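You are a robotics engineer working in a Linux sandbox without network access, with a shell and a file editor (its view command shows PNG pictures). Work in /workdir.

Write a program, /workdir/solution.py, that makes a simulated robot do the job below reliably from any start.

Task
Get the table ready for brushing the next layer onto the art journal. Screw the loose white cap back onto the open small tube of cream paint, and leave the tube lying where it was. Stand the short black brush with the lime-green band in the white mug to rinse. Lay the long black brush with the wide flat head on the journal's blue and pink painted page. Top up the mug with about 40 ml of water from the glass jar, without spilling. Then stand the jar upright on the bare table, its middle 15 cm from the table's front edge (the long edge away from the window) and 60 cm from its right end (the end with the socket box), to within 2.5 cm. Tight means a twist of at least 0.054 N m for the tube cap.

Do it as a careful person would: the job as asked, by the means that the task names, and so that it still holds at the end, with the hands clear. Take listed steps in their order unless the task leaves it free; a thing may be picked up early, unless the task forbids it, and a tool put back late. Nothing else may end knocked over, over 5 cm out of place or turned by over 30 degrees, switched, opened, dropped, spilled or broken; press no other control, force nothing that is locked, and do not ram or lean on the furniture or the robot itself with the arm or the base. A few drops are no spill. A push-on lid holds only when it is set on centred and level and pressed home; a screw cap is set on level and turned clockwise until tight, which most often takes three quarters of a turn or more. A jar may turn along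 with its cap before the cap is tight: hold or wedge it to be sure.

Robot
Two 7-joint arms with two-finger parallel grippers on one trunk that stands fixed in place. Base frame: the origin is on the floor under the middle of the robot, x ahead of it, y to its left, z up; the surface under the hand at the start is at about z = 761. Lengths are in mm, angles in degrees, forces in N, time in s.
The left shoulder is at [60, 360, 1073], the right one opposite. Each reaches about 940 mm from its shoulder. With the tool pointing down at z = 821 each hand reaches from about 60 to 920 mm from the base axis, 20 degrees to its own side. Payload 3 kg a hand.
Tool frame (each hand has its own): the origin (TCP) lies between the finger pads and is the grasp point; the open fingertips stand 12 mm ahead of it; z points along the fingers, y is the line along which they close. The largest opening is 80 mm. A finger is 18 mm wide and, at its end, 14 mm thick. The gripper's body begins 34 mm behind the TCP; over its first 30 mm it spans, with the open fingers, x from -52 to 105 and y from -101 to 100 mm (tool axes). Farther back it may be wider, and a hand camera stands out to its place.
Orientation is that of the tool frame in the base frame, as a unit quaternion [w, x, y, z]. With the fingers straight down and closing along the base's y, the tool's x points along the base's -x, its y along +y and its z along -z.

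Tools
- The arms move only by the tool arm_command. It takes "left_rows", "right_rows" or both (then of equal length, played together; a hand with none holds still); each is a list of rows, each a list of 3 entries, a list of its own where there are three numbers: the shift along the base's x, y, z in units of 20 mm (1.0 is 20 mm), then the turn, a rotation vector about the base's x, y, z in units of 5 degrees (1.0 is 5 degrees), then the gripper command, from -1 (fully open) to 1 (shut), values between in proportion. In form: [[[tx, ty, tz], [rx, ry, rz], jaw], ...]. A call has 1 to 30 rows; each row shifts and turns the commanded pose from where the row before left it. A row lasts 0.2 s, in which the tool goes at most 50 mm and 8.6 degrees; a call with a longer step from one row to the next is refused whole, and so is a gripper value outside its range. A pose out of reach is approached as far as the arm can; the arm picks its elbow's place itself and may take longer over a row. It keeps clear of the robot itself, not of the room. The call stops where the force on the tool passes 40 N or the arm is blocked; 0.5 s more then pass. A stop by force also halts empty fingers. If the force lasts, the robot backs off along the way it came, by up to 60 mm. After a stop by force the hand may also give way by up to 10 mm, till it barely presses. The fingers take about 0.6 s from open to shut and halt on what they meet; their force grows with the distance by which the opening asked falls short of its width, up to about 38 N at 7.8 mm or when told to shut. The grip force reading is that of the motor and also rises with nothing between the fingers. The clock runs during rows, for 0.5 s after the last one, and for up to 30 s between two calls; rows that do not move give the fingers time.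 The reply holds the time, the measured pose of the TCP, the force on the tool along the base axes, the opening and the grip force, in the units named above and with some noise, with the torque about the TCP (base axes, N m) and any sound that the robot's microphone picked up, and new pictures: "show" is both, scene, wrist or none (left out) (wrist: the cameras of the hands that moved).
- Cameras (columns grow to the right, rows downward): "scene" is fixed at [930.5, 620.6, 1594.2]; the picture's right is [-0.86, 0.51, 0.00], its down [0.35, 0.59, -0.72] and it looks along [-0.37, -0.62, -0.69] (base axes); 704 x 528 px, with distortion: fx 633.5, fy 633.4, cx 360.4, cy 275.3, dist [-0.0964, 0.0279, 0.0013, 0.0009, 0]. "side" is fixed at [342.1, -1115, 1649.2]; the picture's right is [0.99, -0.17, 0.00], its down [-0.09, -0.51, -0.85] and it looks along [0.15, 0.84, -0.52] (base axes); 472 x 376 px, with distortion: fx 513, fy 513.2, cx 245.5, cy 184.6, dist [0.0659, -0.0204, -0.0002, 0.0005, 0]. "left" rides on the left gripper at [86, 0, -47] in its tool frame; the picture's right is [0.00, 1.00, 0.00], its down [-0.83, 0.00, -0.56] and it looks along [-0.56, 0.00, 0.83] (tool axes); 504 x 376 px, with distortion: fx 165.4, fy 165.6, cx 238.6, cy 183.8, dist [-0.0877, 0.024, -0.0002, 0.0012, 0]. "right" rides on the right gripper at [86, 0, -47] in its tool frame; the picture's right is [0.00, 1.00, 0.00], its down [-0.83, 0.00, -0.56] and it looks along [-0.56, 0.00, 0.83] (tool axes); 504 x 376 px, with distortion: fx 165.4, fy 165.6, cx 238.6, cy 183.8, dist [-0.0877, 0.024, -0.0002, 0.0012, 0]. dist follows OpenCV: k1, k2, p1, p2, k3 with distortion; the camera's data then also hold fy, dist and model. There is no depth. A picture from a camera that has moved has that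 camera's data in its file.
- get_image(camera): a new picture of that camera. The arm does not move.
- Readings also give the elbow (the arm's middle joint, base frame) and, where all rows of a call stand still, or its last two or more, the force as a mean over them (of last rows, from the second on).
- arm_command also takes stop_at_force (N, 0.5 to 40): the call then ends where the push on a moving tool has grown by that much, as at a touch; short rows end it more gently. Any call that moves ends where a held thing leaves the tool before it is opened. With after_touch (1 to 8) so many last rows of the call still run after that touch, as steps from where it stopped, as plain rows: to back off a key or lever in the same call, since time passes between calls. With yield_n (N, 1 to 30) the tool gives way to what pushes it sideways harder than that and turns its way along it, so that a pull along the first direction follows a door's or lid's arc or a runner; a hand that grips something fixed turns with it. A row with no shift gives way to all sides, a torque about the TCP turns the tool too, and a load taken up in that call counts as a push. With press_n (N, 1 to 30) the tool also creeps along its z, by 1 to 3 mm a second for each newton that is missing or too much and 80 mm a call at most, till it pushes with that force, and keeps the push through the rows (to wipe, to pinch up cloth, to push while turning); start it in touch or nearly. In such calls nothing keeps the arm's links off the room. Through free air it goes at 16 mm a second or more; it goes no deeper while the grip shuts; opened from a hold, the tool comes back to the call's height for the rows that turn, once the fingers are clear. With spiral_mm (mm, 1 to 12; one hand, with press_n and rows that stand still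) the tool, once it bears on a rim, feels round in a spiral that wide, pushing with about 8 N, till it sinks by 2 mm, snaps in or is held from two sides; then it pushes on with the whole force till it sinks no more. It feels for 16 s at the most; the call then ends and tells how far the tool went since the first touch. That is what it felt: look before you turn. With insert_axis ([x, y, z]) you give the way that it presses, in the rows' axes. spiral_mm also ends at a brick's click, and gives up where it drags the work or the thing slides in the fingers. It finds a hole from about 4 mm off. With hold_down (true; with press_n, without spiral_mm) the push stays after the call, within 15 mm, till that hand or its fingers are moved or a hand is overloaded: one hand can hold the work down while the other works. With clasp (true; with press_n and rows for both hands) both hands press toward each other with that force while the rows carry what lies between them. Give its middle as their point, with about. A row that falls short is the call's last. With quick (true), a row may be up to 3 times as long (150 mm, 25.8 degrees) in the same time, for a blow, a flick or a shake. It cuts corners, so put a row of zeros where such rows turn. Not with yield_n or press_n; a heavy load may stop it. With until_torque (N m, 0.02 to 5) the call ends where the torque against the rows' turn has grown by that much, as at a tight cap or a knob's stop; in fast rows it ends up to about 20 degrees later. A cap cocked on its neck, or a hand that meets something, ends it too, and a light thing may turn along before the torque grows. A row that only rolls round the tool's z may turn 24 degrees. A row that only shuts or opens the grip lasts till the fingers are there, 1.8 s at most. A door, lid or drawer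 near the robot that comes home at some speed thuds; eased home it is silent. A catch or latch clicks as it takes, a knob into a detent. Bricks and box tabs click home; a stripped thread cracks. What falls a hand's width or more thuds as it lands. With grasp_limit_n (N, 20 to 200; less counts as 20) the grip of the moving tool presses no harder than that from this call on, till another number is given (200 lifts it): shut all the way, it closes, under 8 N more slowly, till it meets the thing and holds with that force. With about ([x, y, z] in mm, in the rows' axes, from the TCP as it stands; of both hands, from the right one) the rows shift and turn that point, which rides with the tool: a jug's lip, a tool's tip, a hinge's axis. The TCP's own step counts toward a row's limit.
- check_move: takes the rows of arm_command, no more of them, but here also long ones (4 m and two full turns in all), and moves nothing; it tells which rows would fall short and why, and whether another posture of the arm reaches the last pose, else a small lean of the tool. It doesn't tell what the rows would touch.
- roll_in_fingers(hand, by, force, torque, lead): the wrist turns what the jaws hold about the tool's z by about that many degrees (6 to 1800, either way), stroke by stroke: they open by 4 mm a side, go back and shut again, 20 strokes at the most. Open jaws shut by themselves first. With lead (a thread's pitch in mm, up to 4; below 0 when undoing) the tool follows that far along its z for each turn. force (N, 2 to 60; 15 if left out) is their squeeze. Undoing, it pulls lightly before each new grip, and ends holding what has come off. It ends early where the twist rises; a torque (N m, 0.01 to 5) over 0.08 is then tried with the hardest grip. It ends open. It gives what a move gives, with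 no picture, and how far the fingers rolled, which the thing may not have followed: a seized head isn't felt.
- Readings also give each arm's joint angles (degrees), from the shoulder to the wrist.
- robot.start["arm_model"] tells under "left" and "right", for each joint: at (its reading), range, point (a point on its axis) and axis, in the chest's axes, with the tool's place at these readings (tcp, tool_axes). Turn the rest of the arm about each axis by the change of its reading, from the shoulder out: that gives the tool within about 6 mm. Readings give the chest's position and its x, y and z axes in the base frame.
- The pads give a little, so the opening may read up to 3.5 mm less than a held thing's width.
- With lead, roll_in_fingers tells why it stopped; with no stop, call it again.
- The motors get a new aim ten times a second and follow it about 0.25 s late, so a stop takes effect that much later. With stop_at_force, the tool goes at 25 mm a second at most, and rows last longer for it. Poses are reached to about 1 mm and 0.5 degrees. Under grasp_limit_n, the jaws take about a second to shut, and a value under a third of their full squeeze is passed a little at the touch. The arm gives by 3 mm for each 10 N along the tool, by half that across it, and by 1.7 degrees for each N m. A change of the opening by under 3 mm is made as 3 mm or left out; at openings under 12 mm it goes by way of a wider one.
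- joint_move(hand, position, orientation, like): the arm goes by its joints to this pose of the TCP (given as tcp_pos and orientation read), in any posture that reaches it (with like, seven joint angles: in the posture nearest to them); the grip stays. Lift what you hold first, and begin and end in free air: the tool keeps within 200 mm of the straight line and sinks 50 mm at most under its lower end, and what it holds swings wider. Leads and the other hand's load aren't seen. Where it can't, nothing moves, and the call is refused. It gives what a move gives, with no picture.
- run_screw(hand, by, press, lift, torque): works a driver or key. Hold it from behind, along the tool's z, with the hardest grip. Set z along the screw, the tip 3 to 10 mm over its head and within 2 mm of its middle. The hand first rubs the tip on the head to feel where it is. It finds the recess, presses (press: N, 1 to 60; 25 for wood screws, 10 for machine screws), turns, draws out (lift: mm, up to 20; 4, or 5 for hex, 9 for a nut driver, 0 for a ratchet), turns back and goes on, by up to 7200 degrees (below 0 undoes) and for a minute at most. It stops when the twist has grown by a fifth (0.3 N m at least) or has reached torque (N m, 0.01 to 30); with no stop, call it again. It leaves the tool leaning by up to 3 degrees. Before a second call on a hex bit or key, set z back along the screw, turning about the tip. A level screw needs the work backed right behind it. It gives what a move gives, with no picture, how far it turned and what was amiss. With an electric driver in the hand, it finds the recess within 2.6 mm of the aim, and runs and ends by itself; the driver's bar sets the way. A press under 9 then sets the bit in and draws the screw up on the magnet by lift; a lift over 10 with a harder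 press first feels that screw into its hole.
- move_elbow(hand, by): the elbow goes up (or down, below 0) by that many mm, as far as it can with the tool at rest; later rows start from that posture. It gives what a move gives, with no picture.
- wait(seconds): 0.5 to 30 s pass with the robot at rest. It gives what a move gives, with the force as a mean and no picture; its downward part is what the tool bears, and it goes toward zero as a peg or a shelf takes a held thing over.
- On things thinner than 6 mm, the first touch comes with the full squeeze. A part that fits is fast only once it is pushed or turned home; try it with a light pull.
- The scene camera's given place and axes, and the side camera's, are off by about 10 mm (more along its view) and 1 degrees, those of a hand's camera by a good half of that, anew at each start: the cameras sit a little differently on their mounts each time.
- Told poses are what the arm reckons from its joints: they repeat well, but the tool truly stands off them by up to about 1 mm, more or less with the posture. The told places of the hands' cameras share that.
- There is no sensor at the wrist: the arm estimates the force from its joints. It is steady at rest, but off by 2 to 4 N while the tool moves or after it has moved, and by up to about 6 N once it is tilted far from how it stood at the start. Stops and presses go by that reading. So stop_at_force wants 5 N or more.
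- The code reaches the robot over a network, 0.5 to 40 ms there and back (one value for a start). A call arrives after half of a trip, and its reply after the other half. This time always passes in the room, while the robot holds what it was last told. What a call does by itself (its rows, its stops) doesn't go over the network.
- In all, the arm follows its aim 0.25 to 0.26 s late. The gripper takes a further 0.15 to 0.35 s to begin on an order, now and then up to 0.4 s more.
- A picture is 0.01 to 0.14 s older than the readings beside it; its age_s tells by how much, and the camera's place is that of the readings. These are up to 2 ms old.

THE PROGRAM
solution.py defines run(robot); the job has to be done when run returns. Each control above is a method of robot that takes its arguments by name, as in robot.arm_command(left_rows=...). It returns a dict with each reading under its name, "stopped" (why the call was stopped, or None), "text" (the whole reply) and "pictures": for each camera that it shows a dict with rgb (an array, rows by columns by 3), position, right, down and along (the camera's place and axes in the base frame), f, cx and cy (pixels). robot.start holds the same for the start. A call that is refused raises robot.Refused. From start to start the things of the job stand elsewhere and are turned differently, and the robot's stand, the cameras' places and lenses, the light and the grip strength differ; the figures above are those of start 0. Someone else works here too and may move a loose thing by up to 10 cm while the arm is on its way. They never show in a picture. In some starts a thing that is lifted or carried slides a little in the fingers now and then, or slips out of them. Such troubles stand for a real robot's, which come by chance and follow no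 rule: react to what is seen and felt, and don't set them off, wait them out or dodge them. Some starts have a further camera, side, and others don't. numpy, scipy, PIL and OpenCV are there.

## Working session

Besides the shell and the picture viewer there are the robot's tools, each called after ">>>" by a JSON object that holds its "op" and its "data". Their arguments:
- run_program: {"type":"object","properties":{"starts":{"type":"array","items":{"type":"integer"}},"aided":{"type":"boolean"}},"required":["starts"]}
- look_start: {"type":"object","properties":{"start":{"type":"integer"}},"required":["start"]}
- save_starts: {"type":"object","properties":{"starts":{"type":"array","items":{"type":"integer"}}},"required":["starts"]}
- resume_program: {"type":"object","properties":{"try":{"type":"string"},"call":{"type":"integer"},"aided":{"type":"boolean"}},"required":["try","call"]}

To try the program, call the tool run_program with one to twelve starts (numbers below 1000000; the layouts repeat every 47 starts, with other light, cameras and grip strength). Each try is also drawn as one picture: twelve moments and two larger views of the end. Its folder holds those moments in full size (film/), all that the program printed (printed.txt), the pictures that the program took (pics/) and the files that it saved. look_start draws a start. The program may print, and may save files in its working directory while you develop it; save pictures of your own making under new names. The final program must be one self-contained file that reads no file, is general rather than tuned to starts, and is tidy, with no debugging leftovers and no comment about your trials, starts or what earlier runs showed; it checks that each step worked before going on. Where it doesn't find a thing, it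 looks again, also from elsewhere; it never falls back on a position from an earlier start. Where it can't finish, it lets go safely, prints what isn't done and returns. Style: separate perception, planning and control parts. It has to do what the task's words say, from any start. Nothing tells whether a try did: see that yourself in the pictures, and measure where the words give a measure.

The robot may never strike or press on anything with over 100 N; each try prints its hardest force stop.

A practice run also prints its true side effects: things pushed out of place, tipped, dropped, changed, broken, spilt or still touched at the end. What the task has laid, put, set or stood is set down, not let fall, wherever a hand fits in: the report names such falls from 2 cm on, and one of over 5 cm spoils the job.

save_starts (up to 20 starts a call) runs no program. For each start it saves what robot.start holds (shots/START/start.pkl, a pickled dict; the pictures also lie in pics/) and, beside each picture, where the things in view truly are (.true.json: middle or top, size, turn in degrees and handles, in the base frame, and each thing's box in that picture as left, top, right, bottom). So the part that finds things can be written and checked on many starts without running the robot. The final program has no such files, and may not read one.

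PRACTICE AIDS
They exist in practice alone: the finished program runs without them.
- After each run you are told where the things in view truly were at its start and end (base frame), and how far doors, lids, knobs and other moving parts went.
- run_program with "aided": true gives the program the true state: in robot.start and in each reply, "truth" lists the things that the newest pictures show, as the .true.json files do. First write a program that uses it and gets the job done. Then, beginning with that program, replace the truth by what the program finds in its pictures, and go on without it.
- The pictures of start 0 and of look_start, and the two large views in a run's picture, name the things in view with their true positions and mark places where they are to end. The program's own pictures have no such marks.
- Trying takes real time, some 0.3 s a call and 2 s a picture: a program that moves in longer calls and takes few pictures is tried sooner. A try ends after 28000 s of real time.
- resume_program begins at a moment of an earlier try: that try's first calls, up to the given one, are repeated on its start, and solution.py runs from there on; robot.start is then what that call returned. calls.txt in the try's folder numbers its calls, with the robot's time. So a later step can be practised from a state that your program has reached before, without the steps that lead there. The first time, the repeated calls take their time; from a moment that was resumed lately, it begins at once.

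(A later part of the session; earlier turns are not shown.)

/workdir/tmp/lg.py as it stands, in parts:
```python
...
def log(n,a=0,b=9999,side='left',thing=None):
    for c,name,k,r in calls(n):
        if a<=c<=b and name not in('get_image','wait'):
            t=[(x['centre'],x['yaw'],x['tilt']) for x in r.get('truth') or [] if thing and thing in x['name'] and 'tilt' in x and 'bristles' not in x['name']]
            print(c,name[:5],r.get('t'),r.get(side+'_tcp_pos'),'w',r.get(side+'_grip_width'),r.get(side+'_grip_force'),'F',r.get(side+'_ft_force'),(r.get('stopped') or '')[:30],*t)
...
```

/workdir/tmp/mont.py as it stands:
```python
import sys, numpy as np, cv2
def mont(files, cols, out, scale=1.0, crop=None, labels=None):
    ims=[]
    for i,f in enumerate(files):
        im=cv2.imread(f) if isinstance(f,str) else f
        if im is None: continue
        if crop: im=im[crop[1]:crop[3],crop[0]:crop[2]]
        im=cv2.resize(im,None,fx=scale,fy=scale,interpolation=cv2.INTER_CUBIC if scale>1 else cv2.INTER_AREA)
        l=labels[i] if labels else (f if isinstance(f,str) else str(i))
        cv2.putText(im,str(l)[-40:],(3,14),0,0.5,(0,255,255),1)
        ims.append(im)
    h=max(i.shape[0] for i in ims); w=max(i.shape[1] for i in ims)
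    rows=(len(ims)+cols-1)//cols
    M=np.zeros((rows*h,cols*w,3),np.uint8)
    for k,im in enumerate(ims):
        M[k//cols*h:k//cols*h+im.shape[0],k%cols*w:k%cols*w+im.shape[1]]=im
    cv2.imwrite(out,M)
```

>>> {"op": "run_program", "data": {"starts": [0,11,48,50,51,53,55,59], "aided": true}}

```text
start 0: the program ran to its end; ended at 177 s after 104 calls; force stops 0; side effects: spilled 63 ml or g; jar is still touched; something was spilt; picture: runs/027_start0/film.png
truly, at the start (base frame, mm): small cream paint tube middle [430.0, 180.0, 772.0], turned -90.0 degrees; lime-banded brush middle [638.0, 29.0, 766.0], turned 1.0 degrees; rinsing mug middle [902.0, 108.0, 810.0], turned -10.0 degrees; wide flat brush middle [841.0, -218.0, 767.0], turned 156.0 degrees; art journal middle [667.0, 122.0, 766.0], turned -89.0 degrees; water jar middle [872.0, -33.0, 825.0], turned 26.0 degrees; table front top [345.0, 100.0, 760.0], turned -90.0 degrees; heat tool switch middle [736.0, -371.0, 816.0], slid to 0.0 (shut 0.0, open 12.0); wide flat brush bristles middle [736.0, -171.0, 766.0], turned to 0.1 degrees (shut -45.0, open 45.0); heat tool middle [742.0, -371.0, 786.0], turned 2.0 degrees; red paint dab middle [663.0, -71.0, 765.0], slid to -0.0 (shut 0.0, open 1.0); pink paint dab middle [636.0, -71.0, 765.0], slid to -0.0 (shut 0.0, open 1.0); peach paint dab middle [615.0, -68.0, 765.0], slid to -0.0 (shut 0.0, open 1.0); paint palette middle [659.0, -56.0, 762.0], turned -92.0 degrees; cream paint dab middle [589.0, -62.0, 765.0], slid to -0.0 (shut 0.0, open 1.0); clip lever middle [670.0, 201.0, 777.0], turned to -1.5 degrees (shut -31.0, open 30.0)
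truly, at the end (base frame, mm): small cream paint tube middle [430.0, 180.0, 772.0], turned -90.0 degrees; lime-banded brush middle [638.0, 29.0, 766.0], turned 1.0 degrees; rinsing mug middle [902.0, 108.0, 810.0], turned -10.0 degrees; wide flat brush middle [841.0, -218.0, 767.0], turned 156.0 degrees; art journal middle [667.0, 122.0, 766.0], turned -89.0 degrees; water jar middle [862.0, -25.0, 859.0], turned 37.0 degrees; table front top [345.0, 100.0, 760.0], turned -90.0 degrees; lime-banded brush bristles middle [725.0, 31.0, 765.0], turned to 0.1 degrees (shut -45.0, open 45.0); clip lever middle [1034.0, 2.0, 773.0], turned to -31.0 degrees (shut -31.0, open 30.0); bulldog clip middle [1028.0, 12.0, 768.0], turned -60.0 degrees; plastic scraper card middle [818.0, 142.0, 761.0], turned -83.0 degrees; wide flat brush bristles middle [736.0, -171.0, 766.0], turned to 0.1 degrees (shut -45.0, open 45.0); red paint dab middle [663.0, -71.0, 765.0], slid to -0.0 (shut 0.0, open 1.0); paint palette middle [659.0, -56.0, 762.0], turned -92.0 degrees; pink paint dab middle [636.0, -71.0, 765.0], slid to -0.0 (shut 0.0, open 1.0); sponge middle [1040.0, -170.0, 776.0]
truly, parts that move: heat tool switch slides from 0 (shut) to 12 (open) mm: 0 at the start, 0 to 0 on the way, 0 at the end; wide flat brush bristles turns from -45 (shut) to 45 (open) degrees: 0.1 at the start, 0.1 to 0.1 on the way, 0.1 at the end; red paint dab slides from 0 (shut) to 1 (open) mm: -0 at the start, -0 to -0 on the way, -0 at the end; pink paint dab slides from 0 (shut) to 1 (open) mm: -0 at the start, -0 to -0 on the way, -0 at the end; peach paint dab slides from 0 (shut) to 1 (open) mm: -0 at the start, -0 to -0 on the way, -0 at the end; cream paint dab slides from 0 (shut) to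 1 (open) mm: -0 at the start, -0 to -0 on the way, -0 at the end; clip lever turns from -31 (shut) to 30 (open) degrees: -1.5 at the start, -31 to -1.5 on the way, -31 at the end; painted page turns from 0 (shut) to 180 (open) degrees: -0 at the start, -0 to -0 on the way, -0 at the end
  dbg levels [57.6 57.7 57.8]
  dbg owed 40.0 183.3 right 0.0 36.9
  dbg levels [57.2 57.3 57. ]
  dbg owed 38.3 181.6 right 3.0 37.2
  dbg levels [41.6 41.5 41.2]
  dbg owed -14.3 129.0 right 3.0 37.5
trouble: there is no safe way to set the jar down
trouble: there is no safe way to set the jar down
trouble: there is no safe way to set the jar down
trouble: there is no safe way to set the jar down
trouble: there is no safe way to set the jar down
trouble: there is no safe way to set the jar down
trouble: there is no safe way to set the jar down
trouble: there is no safe way to set the jar down
trouble: there is no safe way to set the jar down
trouble: there is no safe way to set the jar down
cpu 31

start 11: the program ran to its end; ended at 1267 s after 847 calls; force stops 0; side effects: spilled 24 ml or g; palette was pushed out of place; jar was dropped, not set down; something was spilt; water jar was let fall 18 cm into its place; picture: runs/027_start11/film.png
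truly, at the start (base frame, mm): small cream paint tube middle [430.0, 80.0, 772.0], turned -90.0 degrees; lime-banded brush middle [866.0, -156.0, 766.0], turned -175.0 degrees; rinsing mug middle [915.0, -24.0, 810.0], turned -179.0 degrees; wide flat brush middle [624.0, -295.0, 767.0], turned 23.0 degrees; art journal middle [667.0, 22.0, 766.0], turned -89.0 degrees; water jar middle [818.0, -267.0, 825.0], turned 16.0 degrees; table front top [345.0, 0.0, 760.0], turned -90.0 degrees; clip lever middle [670.0, 101.0, 777.0], turned to -1.5 degrees (shut -31.0, open 30.0); large pink paint tube middle [682.0, 187.0, 774.0], turned -82.0 degrees; tube cap middle [743.0, 158.0, 779.0], turned 100.0 degrees; bulldog clip middle [669.0, 110.0, 769.0], turned -89.0 degrees; large peach paint tube middle [686.0, 240.0, 774.0], turned -90.0 degrees; nozzle cap middle [774.0, 201.0, 783.0], turned -82.0 degrees; nozzle cap middle [780.0, 240.0, 783.0], turned -90.0 degrees; painted page middle [667.0, 23.0, 771.0], turned to -0.0 degrees (shut 0.0, open 180.0); small red paint tube middle [808.0, 170.0, 770.0], turned 100.0 degrees
truly, at the end (base frame, mm): small cream paint tube middle [430.0, 80.0, 772.0], turned -90.0 degrees; lime-banded brush middle [869.0, -149.0, 766.0], turned 111.0 degrees; rinsing mug middle [915.0, -24.0, 810.0], turned -179.0 degrees; wide flat brush middle [624.0, -295.0, 767.0], turned 23.0 degrees; art journal middle [667.0, 22.0, 766.0], turned -89.0 degrees; water jar middle [703.0, -204.0, 827.0], turned -167.0 degrees; table front top [345.0, 0.0, 760.0], turned -90.0 degrees; lime-banded brush bristles middle [839.0, -67.0, 765.0], turned to 0.1 degrees (shut -45.0, open 45.0); red paint dab middle [728.0, -155.0, 765.0],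 slid to -0.0 (shut 0.0, open 1.0); paint palette middle [722.0, -140.0, 762.0], turned -88.0 degrees; pink paint dab middle [701.0, -156.0, 764.0], slid to 1.0 (shut 0.0, open 1.0); peach paint dab middle [679.0, -155.0, 764.0], slid to 0.6 (shut 0.0, open 1.0); wide flat brush bristles middle [730.0, -251.0, 766.0], turned to 0.1 degrees (shut -45.0, open 45.0); cream paint dab middle [653.0, -151.0, 765.0], slid to -0.0 (shut 0.0, open 1.0); plastic scraper card middle [818.0, 42.0, 761.0], turned -83.0 degrees; painted page middle [667.0, 23.0, 771.0], turned to -0.0 degrees (shut 0.0, open 180.0)
truly, parts that move: clip lever turns from -31 (shut) to 30 (open) degrees: -1.5 at the start, -31 to -1.5 on the way, -1.5 at the end; painted page turns from 0 (shut) to 180 (open) degrees: -0 at the start, -0 to -0 on the way, -0 at the end; wooden bristle brush bristles turns from -45 (shut) to 45 (open) degrees: 0 at the start, 0 to 0 on the way, 0 at the end; cream paint dab slides from 0 (shut) to 1 (open) mm: -0 at the start, -0 to -0 on the way, -0 at the end; peach paint dab slides from 0 (shut) to 1 (open) mm: -0 at the start, -0 to 0.9 on the way, 0.6 at the end; pink paint dab slides from 0 (shut) to 1 (open) mm: -0 at the start, -0 to 1 on the way, 1 at the end; red paint dab slides from 0 (shut) to 1 (open) mm: -0 at the start, -0 to -0 on the way, -0 at the end; wide flat brush bristles turns from -45 (shut) to 45 (open) degrees: 0.1 at the start, 0.1 to 0.1 on the way, 0.1 at the end
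.5  22.    1.4] 0.62
  dbg found mug [914.4  -5.7   0. ] 0.67
  dbg found jar [1050.7 -255.9    0. ] 0.17
  dbg found page [667.5  22.    1.4] 0.62
  dbg found mug [914.3  -6.    0. ] 0.67
  dbg found jar [ 704.3 -205.2    0. ] 0.22
trouble: not found: jar
  dbg found page [ 667.2   22.  -178.6] 0.62
  dbg found mug [914.3  -5.7   0. ] 0.67
  dbg found jar [ 704.2 -205.7    0. ] 0.27
  dbg found page [667.2  22.    1.4] 0.62
  dbg found mug [914.3  -6.    0. ] 0.67
  dbg found jar [ 704.  -205.3    0. ] 0.27
trouble: not found: jar
  dbg found page [ 667.2   22.  -178.6] 0.62
  dbg found mug [914.4  -6.    0. ] 0.67
  dbg found jar [ 704.2 -205.6    0. ] 0.27
  dbg found page [667.2  22.    1.4] 0.62
  dbg found mug [914.3  -6.3   0. ] 0.67
  dbg found jar [ 704.  -205.2    0. ] 0.27
trouble: not found: jar
  dbg found page [ 667.2   22.  -178.6] 0.62
  dbg found mug [914.4  -5.7   0. ] 0.68
  dbg found jar [ 704.2 -205.6    0. ] 0.28
  dbg found page [667.5  22.    1.4] 0.62
  dbg found mug [914.4  -6.    0. ] 0.68
  dbg found jar [ 704.2 -205.3    0. ] 0.27
trouble: not found: jar
  dbg found page [667.5  22.    1.4] 0.62
  dbg found mug [914.3  -5.7   0. ] 0.68
  dbg found jar [ 704.1 -205.7    0. ] 0.28
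  dbg found page [667.2  22.    1.4] 0.62
  dbg found mug [914.3  -6.    0. ] 0.67
  dbg found jar [ 704.  -205.6    0. ] 0.27
trouble: not found: jar
  dbg found page [667.2  22.    1.4] 0.62
  dbg found mug [914.4  -5.7   0. ] 0.67
  dbg found jar [ 704.2 -205.7    0. ] 0.28
  dbg found page [ 667.2   22.  -178.6] 0.62
  dbg found mug [914.3  -6.    0. ] 0.67
  dbg found jar [ 704.2 -205.3    0. ] 0.27
trouble: not found: jar
  dbg found page [667.5  22.    1.4] 0.61
  dbg found mug [914.4  -5.7   0. ] 0.67
  dbg found jar [ 704.2 -206.     0. ] 0.28
  dbg found page [667.5  22.    1.4] 0.62
  dbg found mug [914.3  -6.    0. ] 0.67
  dbg found jar [ 704.  -205.6    0. ] 0.27
trouble: not found: jar
  dbg found page [667.5  22.    1.4] 0.62
  dbg found mug [914.4  -5.7   0. ] 0.68
  dbg found jar [ 704.2 -205.6    0. ] 0.28
  dbg found page [667.2  22.    1.4] 0.62
  dbg found mug [914.3  -6.    0. ] 0.68
  dbg found jar [ 704.  -205.3    0. ] 0.27
trouble: not found: jar
  dbg found page [667.5  22.    1.2] 0.62
  dbg found mug [914.4  -5.7   0. ] 0.67
  dbg found jar [ 704.2 -206.     0. ] 0.27
  dbg found page [667.5  22.    1.4] 0.62
  dbg found mug [914.4  -6.    0. ] 0.67
  dbg found jar [ 704.2 -205.3    0. ] 0.27
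trouble: not found: jar
cpu 87

start 48: the program ran to its end; ended at 169 s after 101 calls; force stops 0; side effects: spilled 25 ml or g; spilled 15 ml, which were soaked up; something was spilt; picture: runs/027_start48/film.png
truly, at the start (base frame, mm): small cream paint tube middle [480.0, 130.0, 772.0], turned -90.0 degrees; lime-banded brush middle [688.0, -21.0, 766.0], turned 1.0 degrees; rinsing mug middle [910.0, -97.0, 810.0], turned 40.0 degrees; wide flat brush middle [602.0, -293.0, 767.0], turned 15.0 degrees; art journal middle [717.0, 72.0, 766.0], turned -89.0 degrees; water jar middle [866.0, -231.0, 825.0], turned -159.0 degrees; table front top [395.0, 50.0, 760.0], turned -90.0 degrees; clip lever middle [720.0, 151.0, 777.0], turned to -1.5 degrees (shut -31.0, open 30.0); pink grid ruler middle [574.0, 179.0, 762.0], turned -91.0 degrees; bulldog clip middle [719.0, 160.0, 769.0], turned -89.0 degrees; painted page middle [717.0, 72.0, 771.0], turned to -0.0 degrees (shut 0.0, open 180.0); large pink paint tube middle [732.0, 237.0, 774.0], turned -82.0 degrees; tube cap middle [793.0, 208.0, 779.0], turned 100.0 degrees; large peach paint tube middle [736.0, 290.0, 774.0], turned -90.0 degrees; ribbon offcut middle [623.0, 321.0, 762.0], its own corners [[605.0, 338.0, 762.0], [629.0, 299.0, 762.0], [641.0, 304.0, 762.0], [618.0, 343.0, 762.0]], 100% lying open; nozzle cap middle [824.0, 250.0, 783.0], turned -82.0 degrees
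truly, at the end (base frame, mm): small cream paint tube middle [480.0, 130.0, 772.0], turned -90.0 degrees; lime-banded brush middle [688.0, -21.0, 766.0], turned 1.0 degrees; rinsing mug middle [910.0, -97.0, 810.0], turned 40.0 degrees; wide flat brush middle [602.0, -293.0, 767.0], turned 15.0 degrees; art journal middle [717.0, 72.0, 766.0], turned -89.0 degrees; water jar middle [420.0, -200.0, 824.0], turned -79.0 degrees; table front top [395.0, 50.0, 760.0], turned -90.0 degrees; tube cap middle [450.0, -10.0, 769.0], turned -90.0 degrees; cream paint dab middle [639.0, -112.0, 765.0], slid to -0.0 (shut 0.0, open 1.0); peach paint dab middle [665.0, -118.0, 765.0], slid to -0.0 (shut 0.0, open 1.0); wide flat brush bristles middle [712.0, -262.0, 766.0], turned to 0.1 degrees (shut -45.0, open 45.0); pink paint dab middle [686.0, -121.0, 765.0], slid to -0.0 (shut 0.0, open 1.0); red paint dab middle [713.0, -121.0, 765.0], slid to -0.0 (shut 0.0, open 1.0); paint palette middle [709.0, -106.0, 762.0], turned -92.0 degrees; heat tool switch middle [786.0, -421.0, 816.0], slid to 0.0 (shut 0.0, open 12.0); heat tool middle [792.0, -421.0, 786.0], turned 2.0 degrees
truly, parts that move: clip lever turns from -31 (shut) to 30 (open) degrees: -1.5 at the start, -31 to -1.5 on the way, -31 at the end; painted page turns from 0 (shut) to 180 (open) degrees: -0 at the start, -0 to -0 on the way, -0 at the end; cream paint dab slides from 0 (shut) to 1 (open) mm: -0 at the start, -0 to -0 on the way, -0 at the end; lime-banded brush bristles turns from -45 (shut) to 45 (open) degrees: 0.1 at the start, 0.1 to 0.1 on the way, 0.1 at the end; peach paint dab slides from 0 (shut) to 1 (open) mm: -0 at the start, -0 to -0 on the way, -0 at the end; pink paint dab slides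 from 0 (shut) to 1 (open) mm: -0 at the start, -0 to -0 on the way, -0 at the end; wide flat brush bristles turns from -45 (shut) to 45 (open) degrees: 0.1 at the start, 0.1 to 0.1 on the way, 0.1 at the end; red paint dab slides from 0 (shut) to 1 (open) mm: -0 at the start, -0 to -0 on the way, -0 at the end
  dbg levels [68.8 69.  69. ]
  dbg owed 40.0 222.3 right 0.0 37.1
  dbg levels [57.7 57.9 57.6]
  dbg owed 1.0 183.3 right 0.1 34.7
cpu 26

start 50: the program ran to its end; ended at 153 s after 87 calls; force stops 0; side effects: spilled 41 ml or g; jar is still touched; something was spilt; picture: runs/027_start50/film.png
truly, at the start (base frame, mm): small cream paint tube middle [430.0, 180.0, 772.0], turned -90.0 degrees; lime-banded brush middle [791.0, -189.0, 766.0], turned 97.0 degrees; rinsing mug middle [911.0, 21.0, 810.0], turned -87.0 degrees; wide flat brush middle [613.0, -136.0, 767.0], turned 6.0 degrees; art journal middle [667.0, 122.0, 766.0], turned -89.0 degrees; water jar middle [908.0, -140.0, 825.0], turned 104.0 degrees; table front top [345.0, 100.0, 760.0], turned -90.0 degrees; pink grid ruler middle [524.0, 229.0, 762.0], turned -91.0 degrees; clip lever middle [670.0, 201.0, 777.0], turned to -1.5 degrees (shut -31.0, open 30.0); bulldog clip middle [669.0, 210.0, 769.0], turned -89.0 degrees; cream paint dab middle [589.0, -62.0, 765.0], slid to -0.0 (shut 0.0, open 1.0); peach paint dab middle [615.0, -68.0, 765.0], slid to -0.0 (shut 0.0, open 1.0); large pink paint tube middle [682.0, 287.0, 774.0], turned -82.0 degrees; ribbon offcut middle [573.0, 371.0, 762.0], its own corners [[555.0, 388.0, 762.0], [579.0, 349.0, 762.0], [591.0, 355.0, 762.0], [568.0, 393.0, 762.0]], 100% lying open; painted page middle [667.0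, 122.0, 771.0], turned to -0.0 degrees (shut 0.0, open 180.0); pink paint dab middle [636.0, -71.0, 765.0], slid to -0.0 (shut 0.0, open 1.0)
truly, at the end (base frame, mm): small cream paint tube middle [430.0, 180.0, 772.0], turned -90.0 degrees; lime-banded brush middle [791.0, -189.0, 766.0], turned 97.0 degrees; rinsing mug middle [911.0, 21.0, 810.0], turned -87.0 degrees; wide flat brush middle [613.0, -136.0, 767.0], turned 6.0 degrees; art journal middle [667.0, 122.0, 766.0], turned -89.0 degrees; water jar middle [913.0, -99.0, 859.0], turned 109.0 degrees; table front top [345.0, 100.0, 760.0], turned -90.0 degrees; lime-banded brush bristles middle [781.0, -103.0, 765.0], turned to 0.1 degrees (shut -45.0, open 45.0); sponge middle [1040.0, -170.0, 776.0]; clip lever middle [1034.0, 2.0, 773.0], turned to -31.0 degrees (shut -31.0, open 30.0); bulldog clip middle [1028.0, 12.0, 768.0], turned -60.0 degrees; wide flat brush bristles middle [727.0, -123.0, 766.0], turned to 0.1 degrees (shut -45.0, open 45.0); red paint dab middle [663.0, -71.0, 765.0], slid to -0.0 (shut 0.0, open 1.0); paint palette middle [659.0, -56.0, 762.0], turned -92.0 degrees; plastic scraper card middle [818.0, 142.0, 761.0], turned -83.0 degrees; roller middle [1035.0, 145.0, 776.0], turned to -0.0 degrees (shut 0.0, open 360.0)
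truly, parts that move: clip lever turns from -31 (shut) to 30 (open) degrees: -1.5 at the start, -31 to -1.5 on the way, -31 at the end; cream paint dab slides from 0 (shut) to 1 (open) mm: -0 at the start, -0 to -0 on the way, -0 at the end; peach paint dab slides from 0 (shut) to 1 (open) mm: -0 at the start, -0 to -0 on the way, -0 at the end; painted page turns from 0 (shut) to 180 (open) degrees: -0 at the start, -0 to -0 on the way, -0 at the end; pink paint dab slides from 0 (shut) to 1 (open) mm: -0 at the start, -0 to -0 on the way, -0 at the end; red paint dab slides from 0 (shut) to 1 (open) mm: -0 at the start, -0 to -0 on the way, -0 at the end; wide flat brush bristles turns from -45 (shut) to 45 (open) degrees: 0.1 at the start, 0.1 to 0.1 on the way, 0.1 at the end; heat tool switch slides from 0 (shut) to 12 (open) mm: 0 at the start, 0 to 0 on the way, 0 at the end
  dbg levels [56.2 55.7 56.4]
  dbg owed 40.0 178.2 right 0.0 32.6
  dbg levels [45.9 46.3 45.6]
  dbg owed 6.1 144.2 right 0.6 32.7
trouble: there is no safe way to set the jar down
trouble: there is no safe way to set the jar down
trouble: there is no safe way to set the jar down
trouble: there is no safe way to set the jar down
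trouble: there is no safe way to set the jar down
trouble: there is no safe way to set the jar down
trouble: there is no safe way to set the jar down
trouble: there is no safe way to set the jar down
trouble: there is no safe way to set the jar down
trouble: there is no safe way to set the jar down
cpu 33

start 51: the program ran to its end; ended at 269 s after 150 calls; force stops 0; side effects: spilled 39 ml or g; something was spilt; picture: runs/027_start51/film.png
truly, at the start (base frame, mm): small cream paint tube middle [430.0, 180.0, 772.0], turned -90.0 degrees; lime-banded brush middle [638.0, 29.0, 766.0], turned 1.0 degrees; rinsing mug middle [882.0, 26.0, 810.0], turned 77.0 degrees; wide flat brush middle [872.0, -191.0, 767.0], turned 162.0 degrees; art journal middle [667.0, 122.0, 766.0], turned -89.0 degrees; water jar middle [638.0, -153.0, 825.0], turned 85.0 degrees; table front top [345.0, 100.0, 760.0], turned -90.0 degrees; large pink paint tube middle [682.0, 287.0, 774.0], turned -82.0 degrees; clip lever middle [670.0, 201.0, 777.0], turned to -1.5 degrees (shut -31.0, open 30.0); large peach paint tube middle [686.0, 340.0, 774.0], turned -90.0 degrees; tube cap middle [743.0, 258.0, 779.0], turned 100.0 degrees; bulldog clip middle [669.0, 210.0, 769.0], turned -89.0 degrees; nozzle cap middle [774.0, 300.0, 783.0], turned -82.0 degrees; ribbon offcut middle [573.0, 371.0, 762.0], its own corners [[555.0, 388.0, 762.0], [579.0, 349.0, 762.0], [591.0, 355.0, 762.0], [568.0, 393.0, 762.0]], 100% lying open; pink grid ruler middle [524.0, 229.0, 762.0], turned -91.0 degrees; nozzle cap middle [780.0, 340.0, 783.0], turned -90.0 degrees
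truly, at the end (base frame, mm): small cream paint tube middle [430.0, 180.0, 772.0], turned -90.0 degrees; lime-banded brush middle [638.0, 29.0, 766.0], turned 1.0 degrees; rinsing mug middle [882.0, 26.0, 810.0], turned 77.0 degrees; wide flat brush middle [872.0, -191.0, 767.0], turned 162.0 degrees; art journal middle [667.0, 122.0, 766.0], turned -89.0 degrees; water jar middle [373.0, -148.0, 824.0], turned 77.0 degrees; table front top [345.0, 100.0, 760.0], turned -90.0 degrees; tube cap middle [400.0, 40.0, 769.0], turned -90.0 degrees; cream paint dab middle [589.0, -62.0, 765.0], slid to -0.0 (shut 0.0, open 1.0); peach paint dab middle [615.0, -68.0, 765.0], slid to -0.0 (shut 0.0, open 1.0); pink paint dab middle [636.0, -71.0, 765.0], slid to -0.0 (shut 0.0, open 1.0); paint palette middle [659.0, -56.0, 762.0], turned -92.0 degrees; red paint dab middle [663.0, -71.0, 765.0], slid to -0.0 (shut 0.0, open 1.0)
truly, parts that move: clip lever turns from -31 (shut) to 30 (open) degrees: -1.5 at the start, -31 to -1.5 on the way, -31 at the end; painted page turns from 0 (shut) to 180 (open) degrees: -0 at the start, -0 to -0 on the way, -0 at the end; cream paint dab slides from 0 (shut) to 1 (open) mm: -0 at the start, -0 to -0 on the way, -0 at the end; lime-banded brush bristles turns from -45 (shut) to 45 (open) degrees: 0.1 at the start, 0.1 to 0.1 on the way, 0.1 at the end; peach paint dab slides from 0 (shut) to 1 (open) mm: -0 at the start, -0 to -0 on the way, -0 at the end; pink paint dab slides from 0 (shut) to 1 (open) mm: -0 at the start, -0 to -0 on the way, -0 at the end; red paint dab slides from 0 (shut) to 1 (open) mm: -0 at the start, -0 to -0 on the way, -0 at the end; heat tool switch slides from 0 (shut) to 12 (open) mm: 0 at the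 start, 0 to 0 on the way, 0 at the end
trouble: the jar is no longer where it was
  dbg found page [667.2 122.8   1.4] 0.66
  dbg found mug [898.3  23.1   0. ] 0.71
  dbg found jar [ 637.7 -150.9    0. ] 0.48
  dbg found tube [ 4.290e+02  1.801e+02 -4.000e-01] 0.82
  dbg found cap [400.   40.8   0. ] 0.74
  dbg found long brush [ 864.3 -186.8  162. ] 0.7
  dbg found short brush [643.2  29.7   1.2] 0.76
  dbg levels [59.3 59.  59.4]
  dbg owed 40.0 190.1 left 0.0 28.4
  dbg levels [47.8 47.9 47.8]
  dbg owed -0.7 149.3 left 0.0 28.1
cpu 50

start 53: the program ran to its end; ended at 178 s after 101 calls; force stops 0; side effects: spilled 41 ml or g; something was spilt; picture: runs/027_start53/film.png
truly, at the start (base frame, mm): small cream paint tube middle [480.0, 80.0, 772.0], turned -90.0 degrees; lime-banded brush middle [688.0, -71.0, 766.0], turned 1.0 degrees; rinsing mug middle [883.0, -95.0, 810.0], turned -100.0 degrees; wide flat brush middle [916.0, -289.0, 767.0], turned -173.0 degrees; art journal middle [717.0, 22.0, 766.0], turned -89.0 degrees; water jar middle [673.0, -259.0, 825.0], turned -121.0 degrees; table front top [395.0, 0.0, 760.0], turned -90.0 degrees; ribbon offcut middle [623.0, 271.0, 762.0], its own corners [[605.0, 288.0, 762.0], [628.0, 250.0, 762.0], [641.0, 255.0, 762.0], [618.0, 293.0, 762.0]], 100% lying open; large pink paint tube middle [732.0, 187.0, 774.0], turned -82.0 degrees; large peach paint tube middle [736.0, 240.0, 774.0], turned -90.0 degrees; pink grid ruler middle [574.0, 129.0, 762.0], turned -91.0 degrees; clip lever middle [720.0, 101.0, 777.0], turned to -1.5 degrees (shut -31.0, open 30.0); bulldog clip middle [719.0, 110.0, 769.0], turned -89.0 degrees; tube cap middle [793.0, 158.0, 779.0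], turned 100.0 degrees; nozzle cap middle [824.0, 201.0, 783.0], turned -82.0 degrees; nozzle cap middle [830.0, 240.0, 783.0], turned -90.0 degrees
truly, at the end (base frame, mm): small cream paint tube middle [480.0, 80.0, 772.0], turned -90.0 degrees; lime-banded brush middle [688.0, -71.0, 766.0], turned 1.0 degrees; rinsing mug middle [883.0, -95.0, 810.0], turned -100.0 degrees; wide flat brush middle [916.0, -289.0, 767.0], turned -173.0 degrees; art journal middle [717.0, 22.0, 766.0], turned -89.0 degrees; water jar middle [423.0, -245.0, 824.0], turned -126.0 degrees; table front top [395.0, 0.0, 760.0], turned -90.0 degrees; tube cap middle [450.0, -60.0, 769.0], turned -90.0 degrees; cream paint dab middle [639.0, -162.0, 765.0], slid to -0.0 (shut 0.0, open 1.0); peach paint dab middle [665.0, -168.0, 765.0], slid to -0.0 (shut 0.0, open 1.0); pink paint dab middle [686.0, -171.0, 765.0], slid to -0.0 (shut 0.0, open 1.0); paint palette middle [709.0, -156.0, 762.0], turned -92.0 degrees; red paint dab middle [713.0, -171.0, 765.0], slid to -0.0 (shut 0.0, open 1.0); pink grid ruler middle [574.0, 129.0, 762.0], turned -91.0 degrees
truly, parts that move: clip lever turns from -31 (shut) to 30 (open) degrees: -1.5 at the start, -1.5 to -1.5 on the way, -1.5 at the end; painted page turns from 0 (shut) to 180 (open) degrees: -0 at the start, -0 to -0 on the way, -0 at the end; cream paint dab slides from 0 (shut) to 1 (open) mm: -0 at the start, -0 to -0 on the way, -0 at the end; peach paint dab slides from 0 (shut) to 1 (open) mm: -0 at the start, -0 to -0 on the way, -0 at the end; pink paint dab slides from 0 (shut) to 1 (open) mm: -0 at the start, -0 to -0 on the way, -0 at the end; red paint dab slides from 0 (shut) to 1 (open) mm: -0 at the start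, -0 to -0 on the way, -0 at the end; heat tool switch slides from 0 (shut) to 12 (open) mm: 0 at the start, 0 to 0 on the way, 0 at the end; wide flat brush bristles turns from -45 (shut) to 45 (open) degrees: 0.1 at the start, 0.1 to 0.1 on the way, 0.1 at the end
  dbg levels [56.1 59.4 59.5]
  dbg owed 40.0 190.1 left 0.0 27.7
  dbg levels [48.9 49.2 50. ]
  dbg owed 4.4 154.4 left 0.4 27.6
cpu 31

start 55: the program ran to its end; ended at 302 s after 178 calls; force stops 0; side effects: spilled 39 ml or g; spilled 6 ml, which were soaked up; something was spilt; picture: runs/027_start55/film.png
truly, at the start (base frame, mm): small cream paint tube middle [430.0, 130.0, 772.0], turned -90.0 degrees; lime-banded brush middle [709.0, -34.0, 766.0], turned 2.0 degrees; rinsing mug middle [894.0, -96.0, 810.0], turned 19.0 degrees; wide flat brush middle [615.0, -257.0, 767.0], turned -21.0 degrees; art journal middle [667.0, 72.0, 766.0], turned -89.0 degrees; water jar middle [772.0, -284.0, 825.0], turned 96.0 degrees; table front top [345.0, 50.0, 760.0], turned -90.0 degrees; clip lever middle [670.0, 151.0, 777.0], turned to -1.5 degrees (shut -31.0, open 30.0); bulldog clip middle [669.0, 160.0, 769.0], turned -89.0 degrees; large pink paint tube middle [682.0, 237.0, 774.0], turned -82.0 degrees; tube cap middle [743.0, 208.0, 779.0], turned 100.0 degrees; pink grid ruler middle [524.0, 179.0, 762.0], turned -91.0 degrees; large peach paint tube middle [686.0, 290.0, 774.0], turned -90.0 degrees; painted page middle [667.0, 72.0, 771.0], turned to -0.0 degrees (shut 0.0, open 180.0); nozzle cap middle [774.0, 250.0, 783.0], turned -82.0 degrees; cream paint dab middle [589.0, -112.0, 765.0], slid to -0.0 (shut 0.0, open 1.0)
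truly, at the end (base frame, mm): small cream paint tube middle [430.0, 130.0, 772.0], turned -90.0 degrees; lime-banded brush middle [709.0, -34.0, 766.0], turned 2.0 degrees; rinsing mug middle [894.0, -96.0, 810.0], turned 19.0 degrees; wide flat brush middle [615.0, -257.0, 767.0], turned -21.0 degrees; art journal middle [667.0, 72.0, 766.0], turned -89.0 degrees; water jar middle [371.0, -194.0, 824.0], turned 144.0 degrees; table front top [345.0, 50.0, 760.0], turned -90.0 degrees; tube cap middle [400.0, -10.0, 769.0], turned -90.0 degrees; cream paint dab middle [589.0, -112.0, 765.0], slid to -0.0 (shut 0.0, open 1.0); peach paint dab middle [615.0, -118.0, 765.0], slid to -0.0 (shut 0.0, open 1.0); pink paint dab middle [636.0, -121.0, 765.0], slid to -0.0 (shut 0.0, open 1.0); paint palette middle [659.0, -106.0, 762.0], turned -92.0 degrees; red paint dab middle [663.0, -121.0, 765.0], slid to -0.0 (shut 0.0, open 1.0); white canvas board middle [562.0, 580.0, 761.0], turned -87.0 degrees; pink grid ruler middle [524.0, 179.0, 762.0], turned -91.0 degrees; painted page middle [667.0, 72.0, 771.0], turned to -0.0 degrees (shut 0.0, open 180.0)
truly, parts that move: clip lever turns from -31 (shut) to 30 (open) degrees: -1.5 at the start, -1.5 to -1.5 on the way, -1.5 at the end; painted page turns from 0 (shut) to 180 (open) degrees: -0 at the start, -0 to -0 on the way, -0 at the end; cream paint dab slides from 0 (shut) to 1 (open) mm: -0 at the start, -0 to -0 on the way, -0 at the end; lime-banded brush bristles turns from -45 (shut) to 45 (open) degrees: 0.1 at the start, 0.1 to 0.1 on the way, 0.1 at the end; peach paint dab slides from 0 (shut) to 1 (open) mm: -0 at the start, -0 to -0 on the way, -0 at the end; pink paint dab slides from 0 (shut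) to 1 (open) mm: -0 at the start, -0 to -0 on the way, -0 at the end; red paint dab slides from 0 (shut) to 1 (open) mm: -0 at the start, -0 to -0 on the way, -0 at the end; wide flat brush bristles turns from -45 (shut) to 45 (open) degrees: -0.3 at the start, -0.3 to 0.1 on the way, 0.1 at the end
  dbg levels [55.6 55.5 55.6]
  dbg owed 40.0 176.5 right 0.0 23.4
  STOP 77 arm_command stopped in row 5 (right hand): the held thing left the tool; the commanded pose is now the measured one
trouble: the jar slipped out of the fingers
  dbg found page [667.5  72.    1.4] 0.63
  dbg found mug [ 900.  -112.7    0. ] 0.72
  dbg found jar [ 824.3 -315.5    0. ] 0.52
  dbg found tube [ 4.294e+02  1.290e+02 -4.000e-01] 0.84
  dbg found cap [401.2  -9.9   0. ] 0.79
  dbg found long brush [ 623.2 -259.3  -20.6] 0.7
  dbg found short brush [714.5 -33.8   1.5] 0.74
  dbg levels [51.1 50.9 51. ]
  dbg owed 24.7 161.2 right 0.0 20.8
  dbg levels [37.2 37.7 38. ]
  dbg owed -21.1 115.4 right 0.0 21.0
cpu 52

start 59: the program ran to its end; ended at 173 s after 101 calls; force stops 0; side effects: spilled 37 ml or g; something was spilt; picture: runs/027_start59/film.png
truly, at the start (base frame, mm): small cream paint tube middle [430.0, 80.0, 772.0], turned -90.0 degrees; lime-banded brush middle [638.0, -71.0, 766.0], turned 1.0 degrees; rinsing mug middle [930.0, -87.0, 810.0], turned -10.0 degrees; wide flat brush middle [623.0, -254.0, 767.0], turned 18.0 degrees; art journal middle [667.0, 22.0, 766.0], turned -89.0 degrees; water jar middle [831.0, -275.0, 825.0], turned 115.0 degrees; table front top [345.0, 0.0, 760.0], turned -90.0 degrees; clip lever middle [670.0, 101.0, 777.0], turned to -1.5 degrees (shut -31.0, open 30.0); tube cap middle [743.0, 158.0,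 779.0], turned 100.0 degrees; large pink paint tube middle [682.0, 187.0, 774.0], turned -82.0 degrees; bulldog clip middle [669.0, 110.0, 769.0], turned -89.0 degrees; nozzle cap middle [774.0, 200.0, 783.0], turned -82.0 degrees; large peach paint tube middle [686.0, 240.0, 774.0], turned -90.0 degrees; painted page middle [667.0, 22.0, 771.0], turned to -0.0 degrees (shut 0.0, open 180.0); nozzle cap middle [780.0, 240.0, 783.0], turned -90.0 degrees; small red paint tube middle [808.0, 170.0, 770.0], turned 100.0 degrees
truly, at the end (base frame, mm): small cream paint tube middle [430.0, 80.0, 772.0], turned -90.0 degrees; lime-banded brush middle [638.0, -71.0, 766.0], turned 1.0 degrees; rinsing mug middle [930.0, -87.0, 810.0], turned -10.0 degrees; wide flat brush middle [623.0, -254.0, 767.0], turned 18.0 degrees; art journal middle [667.0, 22.0, 766.0], turned -89.0 degrees; water jar middle [370.0, -247.0, 824.0], turned -152.0 degrees; table front top [345.0, 0.0, 760.0], turned -90.0 degrees; tube cap middle [400.0, -60.0, 769.0], turned -90.0 degrees; cream paint dab middle [589.0, -162.0, 765.0], slid to -0.0 (shut 0.0, open 1.0); peach paint dab middle [615.0, -168.0, 765.0], slid to -0.0 (shut 0.0, open 1.0); pink paint dab middle [636.0, -171.0, 765.0], slid to -0.0 (shut 0.0, open 1.0); red paint dab middle [663.0, -171.0, 765.0], slid to -0.0 (shut 0.0, open 1.0); paint palette middle [659.0, -156.0, 762.0], turned -92.0 degrees; wide flat brush bristles middle [733.0, -218.0, 766.0], turned to 0.1 degrees (shut -45.0, open 45.0); heat tool switch middle [736.0, -471.0, 816.0], slid to 0.0 (shut 0.0, open 12.0); white canvas board middle [562.0, 530.0, 761.0], turned -87.0 degrees
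truly, parts that move: clip lever turns from -31 (shut) to 30 (open) degrees: -1.5 at the start, -31 to -1.5 on the way, -31 at the end; painted page turns from 0 (shut) to 180 (open) degrees: -0 at the start, -0 to -0 on the way, -0 at the end; wooden bristle brush bristles turns from -45 (shut) to 45 (open) degrees: 0 at the start, 0 to 0 on the way, 0 at the end; cream paint dab slides from 0 (shut) to 1 (open) mm: -0 at the start, -0 to -0 on the way, -0 at the end; peach paint dab slides from 0 (shut) to 1 (open) mm: -0 at the start, -0 to -0 on the way, -0 at the end; pink paint dab slides from 0 (shut) to 1 (open) mm: -0 at the start, -0 to -0 on the way, -0 at the end; red paint dab slides from 0 (shut) to 1 (open) mm: -0 at the start, -0 to -0 on the way, -0 at the end; wide flat brush bristles turns from -45 (shut) to 45 (open) degrees: 0.1 at the start, 0.1 to 0.1 on the way, 0.1 at the end
  dbg levels [67.7 67.6 67.5]
  dbg owed 40.0 217.2 right 0.0 24.8
  dbg levels [57.6 57.9 58. ]
  dbg owed 7.8 185.0 right 0.7 24.9
cpu 30
```

```bash
cd /workdir; head -20 runs/027_start11/printed.txt; python - <<'E'
import sys; sys.path.insert(0,'tmp')
from lg import *
log('27_11',56,100,'right','water jar')
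print()
log('27_55',56,80,'right','water jar')
E
```

```text
  STOP 64 arm_command stopped in row 7 (right hand): the held thing left the tool; the commanded pose is now the measured one
trouble: the jar slipped out of the fingers
  MOVED water jar [418.0, -190.0, 1029.0] -154.0 -> [703.0, -204.0, 827.0] -167.0 call 89 hands [-68. 720.  82.] [-18.   0.  62.]
  SOUND 89 heard: thud
  dbg found page [667.5  22.    1.4] 0.62
  dbg found mug [914.4  -5.7   0. ] 0.67
  dbg found jar [1050.7 -255.9    0. ] 0.17
  dbg found page [667.5  22.    1.4] 0.62
  dbg found mug [914.3  -6.    0. ] 0.67
  dbg found jar [ 704.3 -205.2    0. ] 0.22
trouble: not found: jar
  dbg found page [ 667.2   22.  -178.6] 0.62
  dbg found mug [914.3  -5.7   0. ] 0.67
  dbg found jar [ 704.2 -205.7    0. ] 0.27
  dbg found page [667.2  22.    1.4] 0.62
  dbg found mug [914.3  -6.    0. ] 0.67
  dbg found jar [ 704.  -205.3    0. ] 0.27
trouble: not found: jar
  dbg found page [ 667.2   22.  -178.6] 0.62
  dbg found mug [914.4  -6.    0. ] 0.67
56 arm_c 95.2 [772.2, -256.4, 856.9] w 80.1 0.1 F [0.9, -1.1, -0.6]  ([818.0, -267.0, 825.0], 16.0, 0)
57 arm_c 97.7 [807.4, -265.1, 846.6] w 80.1 0.1 F [0.6, -1.6, 0.5]  ([818.0, -267.0, 825.0], 16.0, 0)
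58 arm_c 99.4 [812.3, -265.9, 845.5] w 80.1 0.2 F [2.0, -1.3, 0.5]  ([818.0, -267.0, 825.0], 16.0, 0)
59 arm_c 101.1 [812.4, -265.6, 845.6] w 71.8 20.0 F [1.6, -1.3, -0.4]  ([818.0, -267.0, 825.0], 16.0, 0)
60 arm_c 102.2 [812.4, -265.6, 845.6] w 71.8 20.0 F [1.6, -1.3, -0.3]  ([818.0, -267.0, 825.0], 16.0, 0)
61 arm_c 103.9 [812.3, -266.2, 879.0] w 71.8 19.6 F [1.0, -1.8, -3.7]  ([818.0, -268.0, 859.0], 16.0, 0)
64 arm_c 106.7 [818.7, -169.2, 879.8] w 61.9 20.1 F [1.3, -2.1, 2.9] stopped in row 7 (right hand): ([822.0, -171.0, 825.0], 21.0, 0)
65 arm_c 109.3 [738.8, -189.1, 1089.9] w 59.8 18.2 F [2.3, 0.2, -5.4]  ([718.0, -187.0, 1034.0], 23.0, 22)
66 joint 113.0 [350.1, -530.0, 1111.5] w 59.5 18.4 F [0.7, 0.9, -3.2]  ([379.0, -541.0, 1056.0], -171.0, 28)
67 joint 114.7 [349.7, -530.3, 1110.5] w 59.5 18.1 F [0.5, -0.3, -4.6]  ([379.0, -541.0, 1055.0], -171.0, 28)
68 arm_c 115.8 [349.8, -530.1, 1110.5] w 59.5 18.5 F [0.4, -0.1, -4.6]  ([379.0, -541.0, 1055.0], -171.0, 28)
69 arm_c 116.7 [349.4, -530.2, 1110.6] w 59.5 18.2 F [0.3, 1.3, -4.3]  ([379.0, -541.0, 1055.0], -171.0, 28)
72 arm_c 119.8 [349.9, -529.7, 1111.1] w 59.5 18.0 F [1.2, 0.5, -3.4]  ([379.0, -541.0, 1055.0], -171.0, 28)
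75 arm_c 122.9 [350.1, -529.6, 1111.0] w 59.5 18.2 F [-0.5, 0.1, -4.6]  ([379.0, -541.0, 1055.0], -171.0, 28)
78 arm_c 126.2 [349.8, -529.7, 1111.1] w 59.5 18.2 F [-0.3, 0.6, -4.5]  ([379.0, -541.0, 1055.0], -171.0, 28)
81 arm_c 128.3 [350.0, -529.8, 1110.8] w 59.5 18.3 F [0.5, -0.7, -5.4]  ([379.0, -541.0, 1055.0], -171.0, 28)
82 joint 133.7 [349.9, -529.8, 1110.8] w 59.5 18.3 F [-0.3, 0.5, -4.2]  ([379.0, -541.0, 1055.0], -171.0, 28)
83 arm_c 135.2 [349.8, -529.9, 1110.8] w 59.5 18.3 F [-0.6, 0.5, -2.9]  ([379.0, -541.0, 1055.0], -171.0, 28)
86 arm_c 137.9 [349.9, -529.7, 1110.8] w 59.5 18.4 F [0.0, -0.4, -3.4]  ([379.0, -541.0, 1055.0], -171.0, 28)
87 joint 141.9 [349.8, -529.7, 1110.9] w 59.5 19.1 F [0.2, 0.3, -3.4]  ([379.0, -541.0, 1055.0], -171.0, 28)
88 joint 144.1 [400.1, -190.0, 1091.0] w 59.5 18.1 F [0.2, 0.1, -4.8]  ([418.0, -190.0, 1029.0], -154.0, 15)
89 arm_c 145.6 [400.1, -190.1, 1091.1] w 80.1 0.1 F [-0.7, 0.1, -1.1]  ([703.0, -204.0, 827.0], -167.0, 4)
90 arm_c 146.5 [399.4, -189.7, 1006.4] w 80.1 0.1 F [-1.9, -0.5, 0.1]  ([703.0, -204.0, 827.0], -167.0, 4)
93 arm_c 150.7 [399.5, -450.2, 1005.9] w 80.1 0.0 F [0.1, -0.3, -0.7]  ([703.0, -204.0, 827.0], -167.0, 4)
96 arm_c 154.4 [640.1, -330.0, 1005.9] w 80.1 0.1 F [-1.5, 0.3, -0.7]  ([703.0, -204.0, 827.0], -167.0, 4)
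99 arm_c 158.1 [570.3, -70.3, 1005.8] w 80.1 0.0 F [0.1, 1.2, -0.2]  ([703.0, -204.0, 827.0], -167.0, 4)

56 arm_c 100.7 [728.1, -273.5, 856.7] w 80.1 0.2 F [1.7, -3.9, 2.7]  ([772.0, -284.0, 825.0], 96.0, 0)
57 arm_c 103.2 [763.1, -280.8, 846.8] w 80.1 0.0 F [2.6, -1.0, 2.0]  ([772.0, -284.0, 825.0], 96.0, 0)
58 arm_c 105.2 [769.2, -283.1, 845.5] w 80.1 0.1 F [2.2, -0.5, 3.4]  ([772.0, -284.0, 825.0], 96.0, 0)
59 arm_c 106.9 [769.2, -283.0, 845.5] w 72.3 19.1 F [2.2, -0.8, 3.7]  ([772.0, -284.0, 825.0], 96.0, 0)
60 arm_c 108.0 [769.2, -283.0, 845.5] w 72.3 24.3 F [2.2, -0.7, 3.7]  ([772.0, -284.0, 825.0], 96.0, 0)
61 arm_c 109.8 [768.9, -282.5, 878.5] w 72.3 23.6 F [2.2, -3.0, -1.9]  ([772.0, -284.0, 858.0], 96.0, 0)
64 arm_c 113.0 [811.8, -198.2, 878.9] w 72.0 23.2 F [2.7, -3.0, -1.2]  ([814.0, -200.0, 857.0], 95.0, 0)
71 arm_c 124.4 [772.8, -224.9, 912.6] w 72.0 23.6 F [2.5, -2.6, -3.2]  ([770.0, -231.0, 892.0], 97.0, 20)
74 arm_c 130.1 [784.9, -212.6, 917.3] w 72.0 22.9 F [3.5, -1.3, -0.2]  ([774.0, -227.0, 905.0], 112.0, 59)
77 arm_c 132.5 [786.6, -211.3, 912.7] w 45.6 0.0 F [4.1, -2.3, 2.7] stopped in row 5 (right hand): ([823.0, -316.0, 825.0], -180.0, 0)
78 arm_c 134.7 [745.3, -219.6, 1090.5] w 0.0 18.7 F [2.0, -1.8, 1.4]  ([823.0, -316.0, 825.0], -180.0, 0)
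79 joint 139.3 [349.7, -530.3, 1111.1] w 0.0 19.0 F [1.5, 1.0, -0.4]  ([823.0, -316.0, 825.0], -180.0, 0)
80 joint 141.2 [349.5, -530.4, 1110.9] w 0.0 18.7 F [1.1, -0.5, 1.1]  ([823.0, -316.0, 825.0], -180.0, 0)
```

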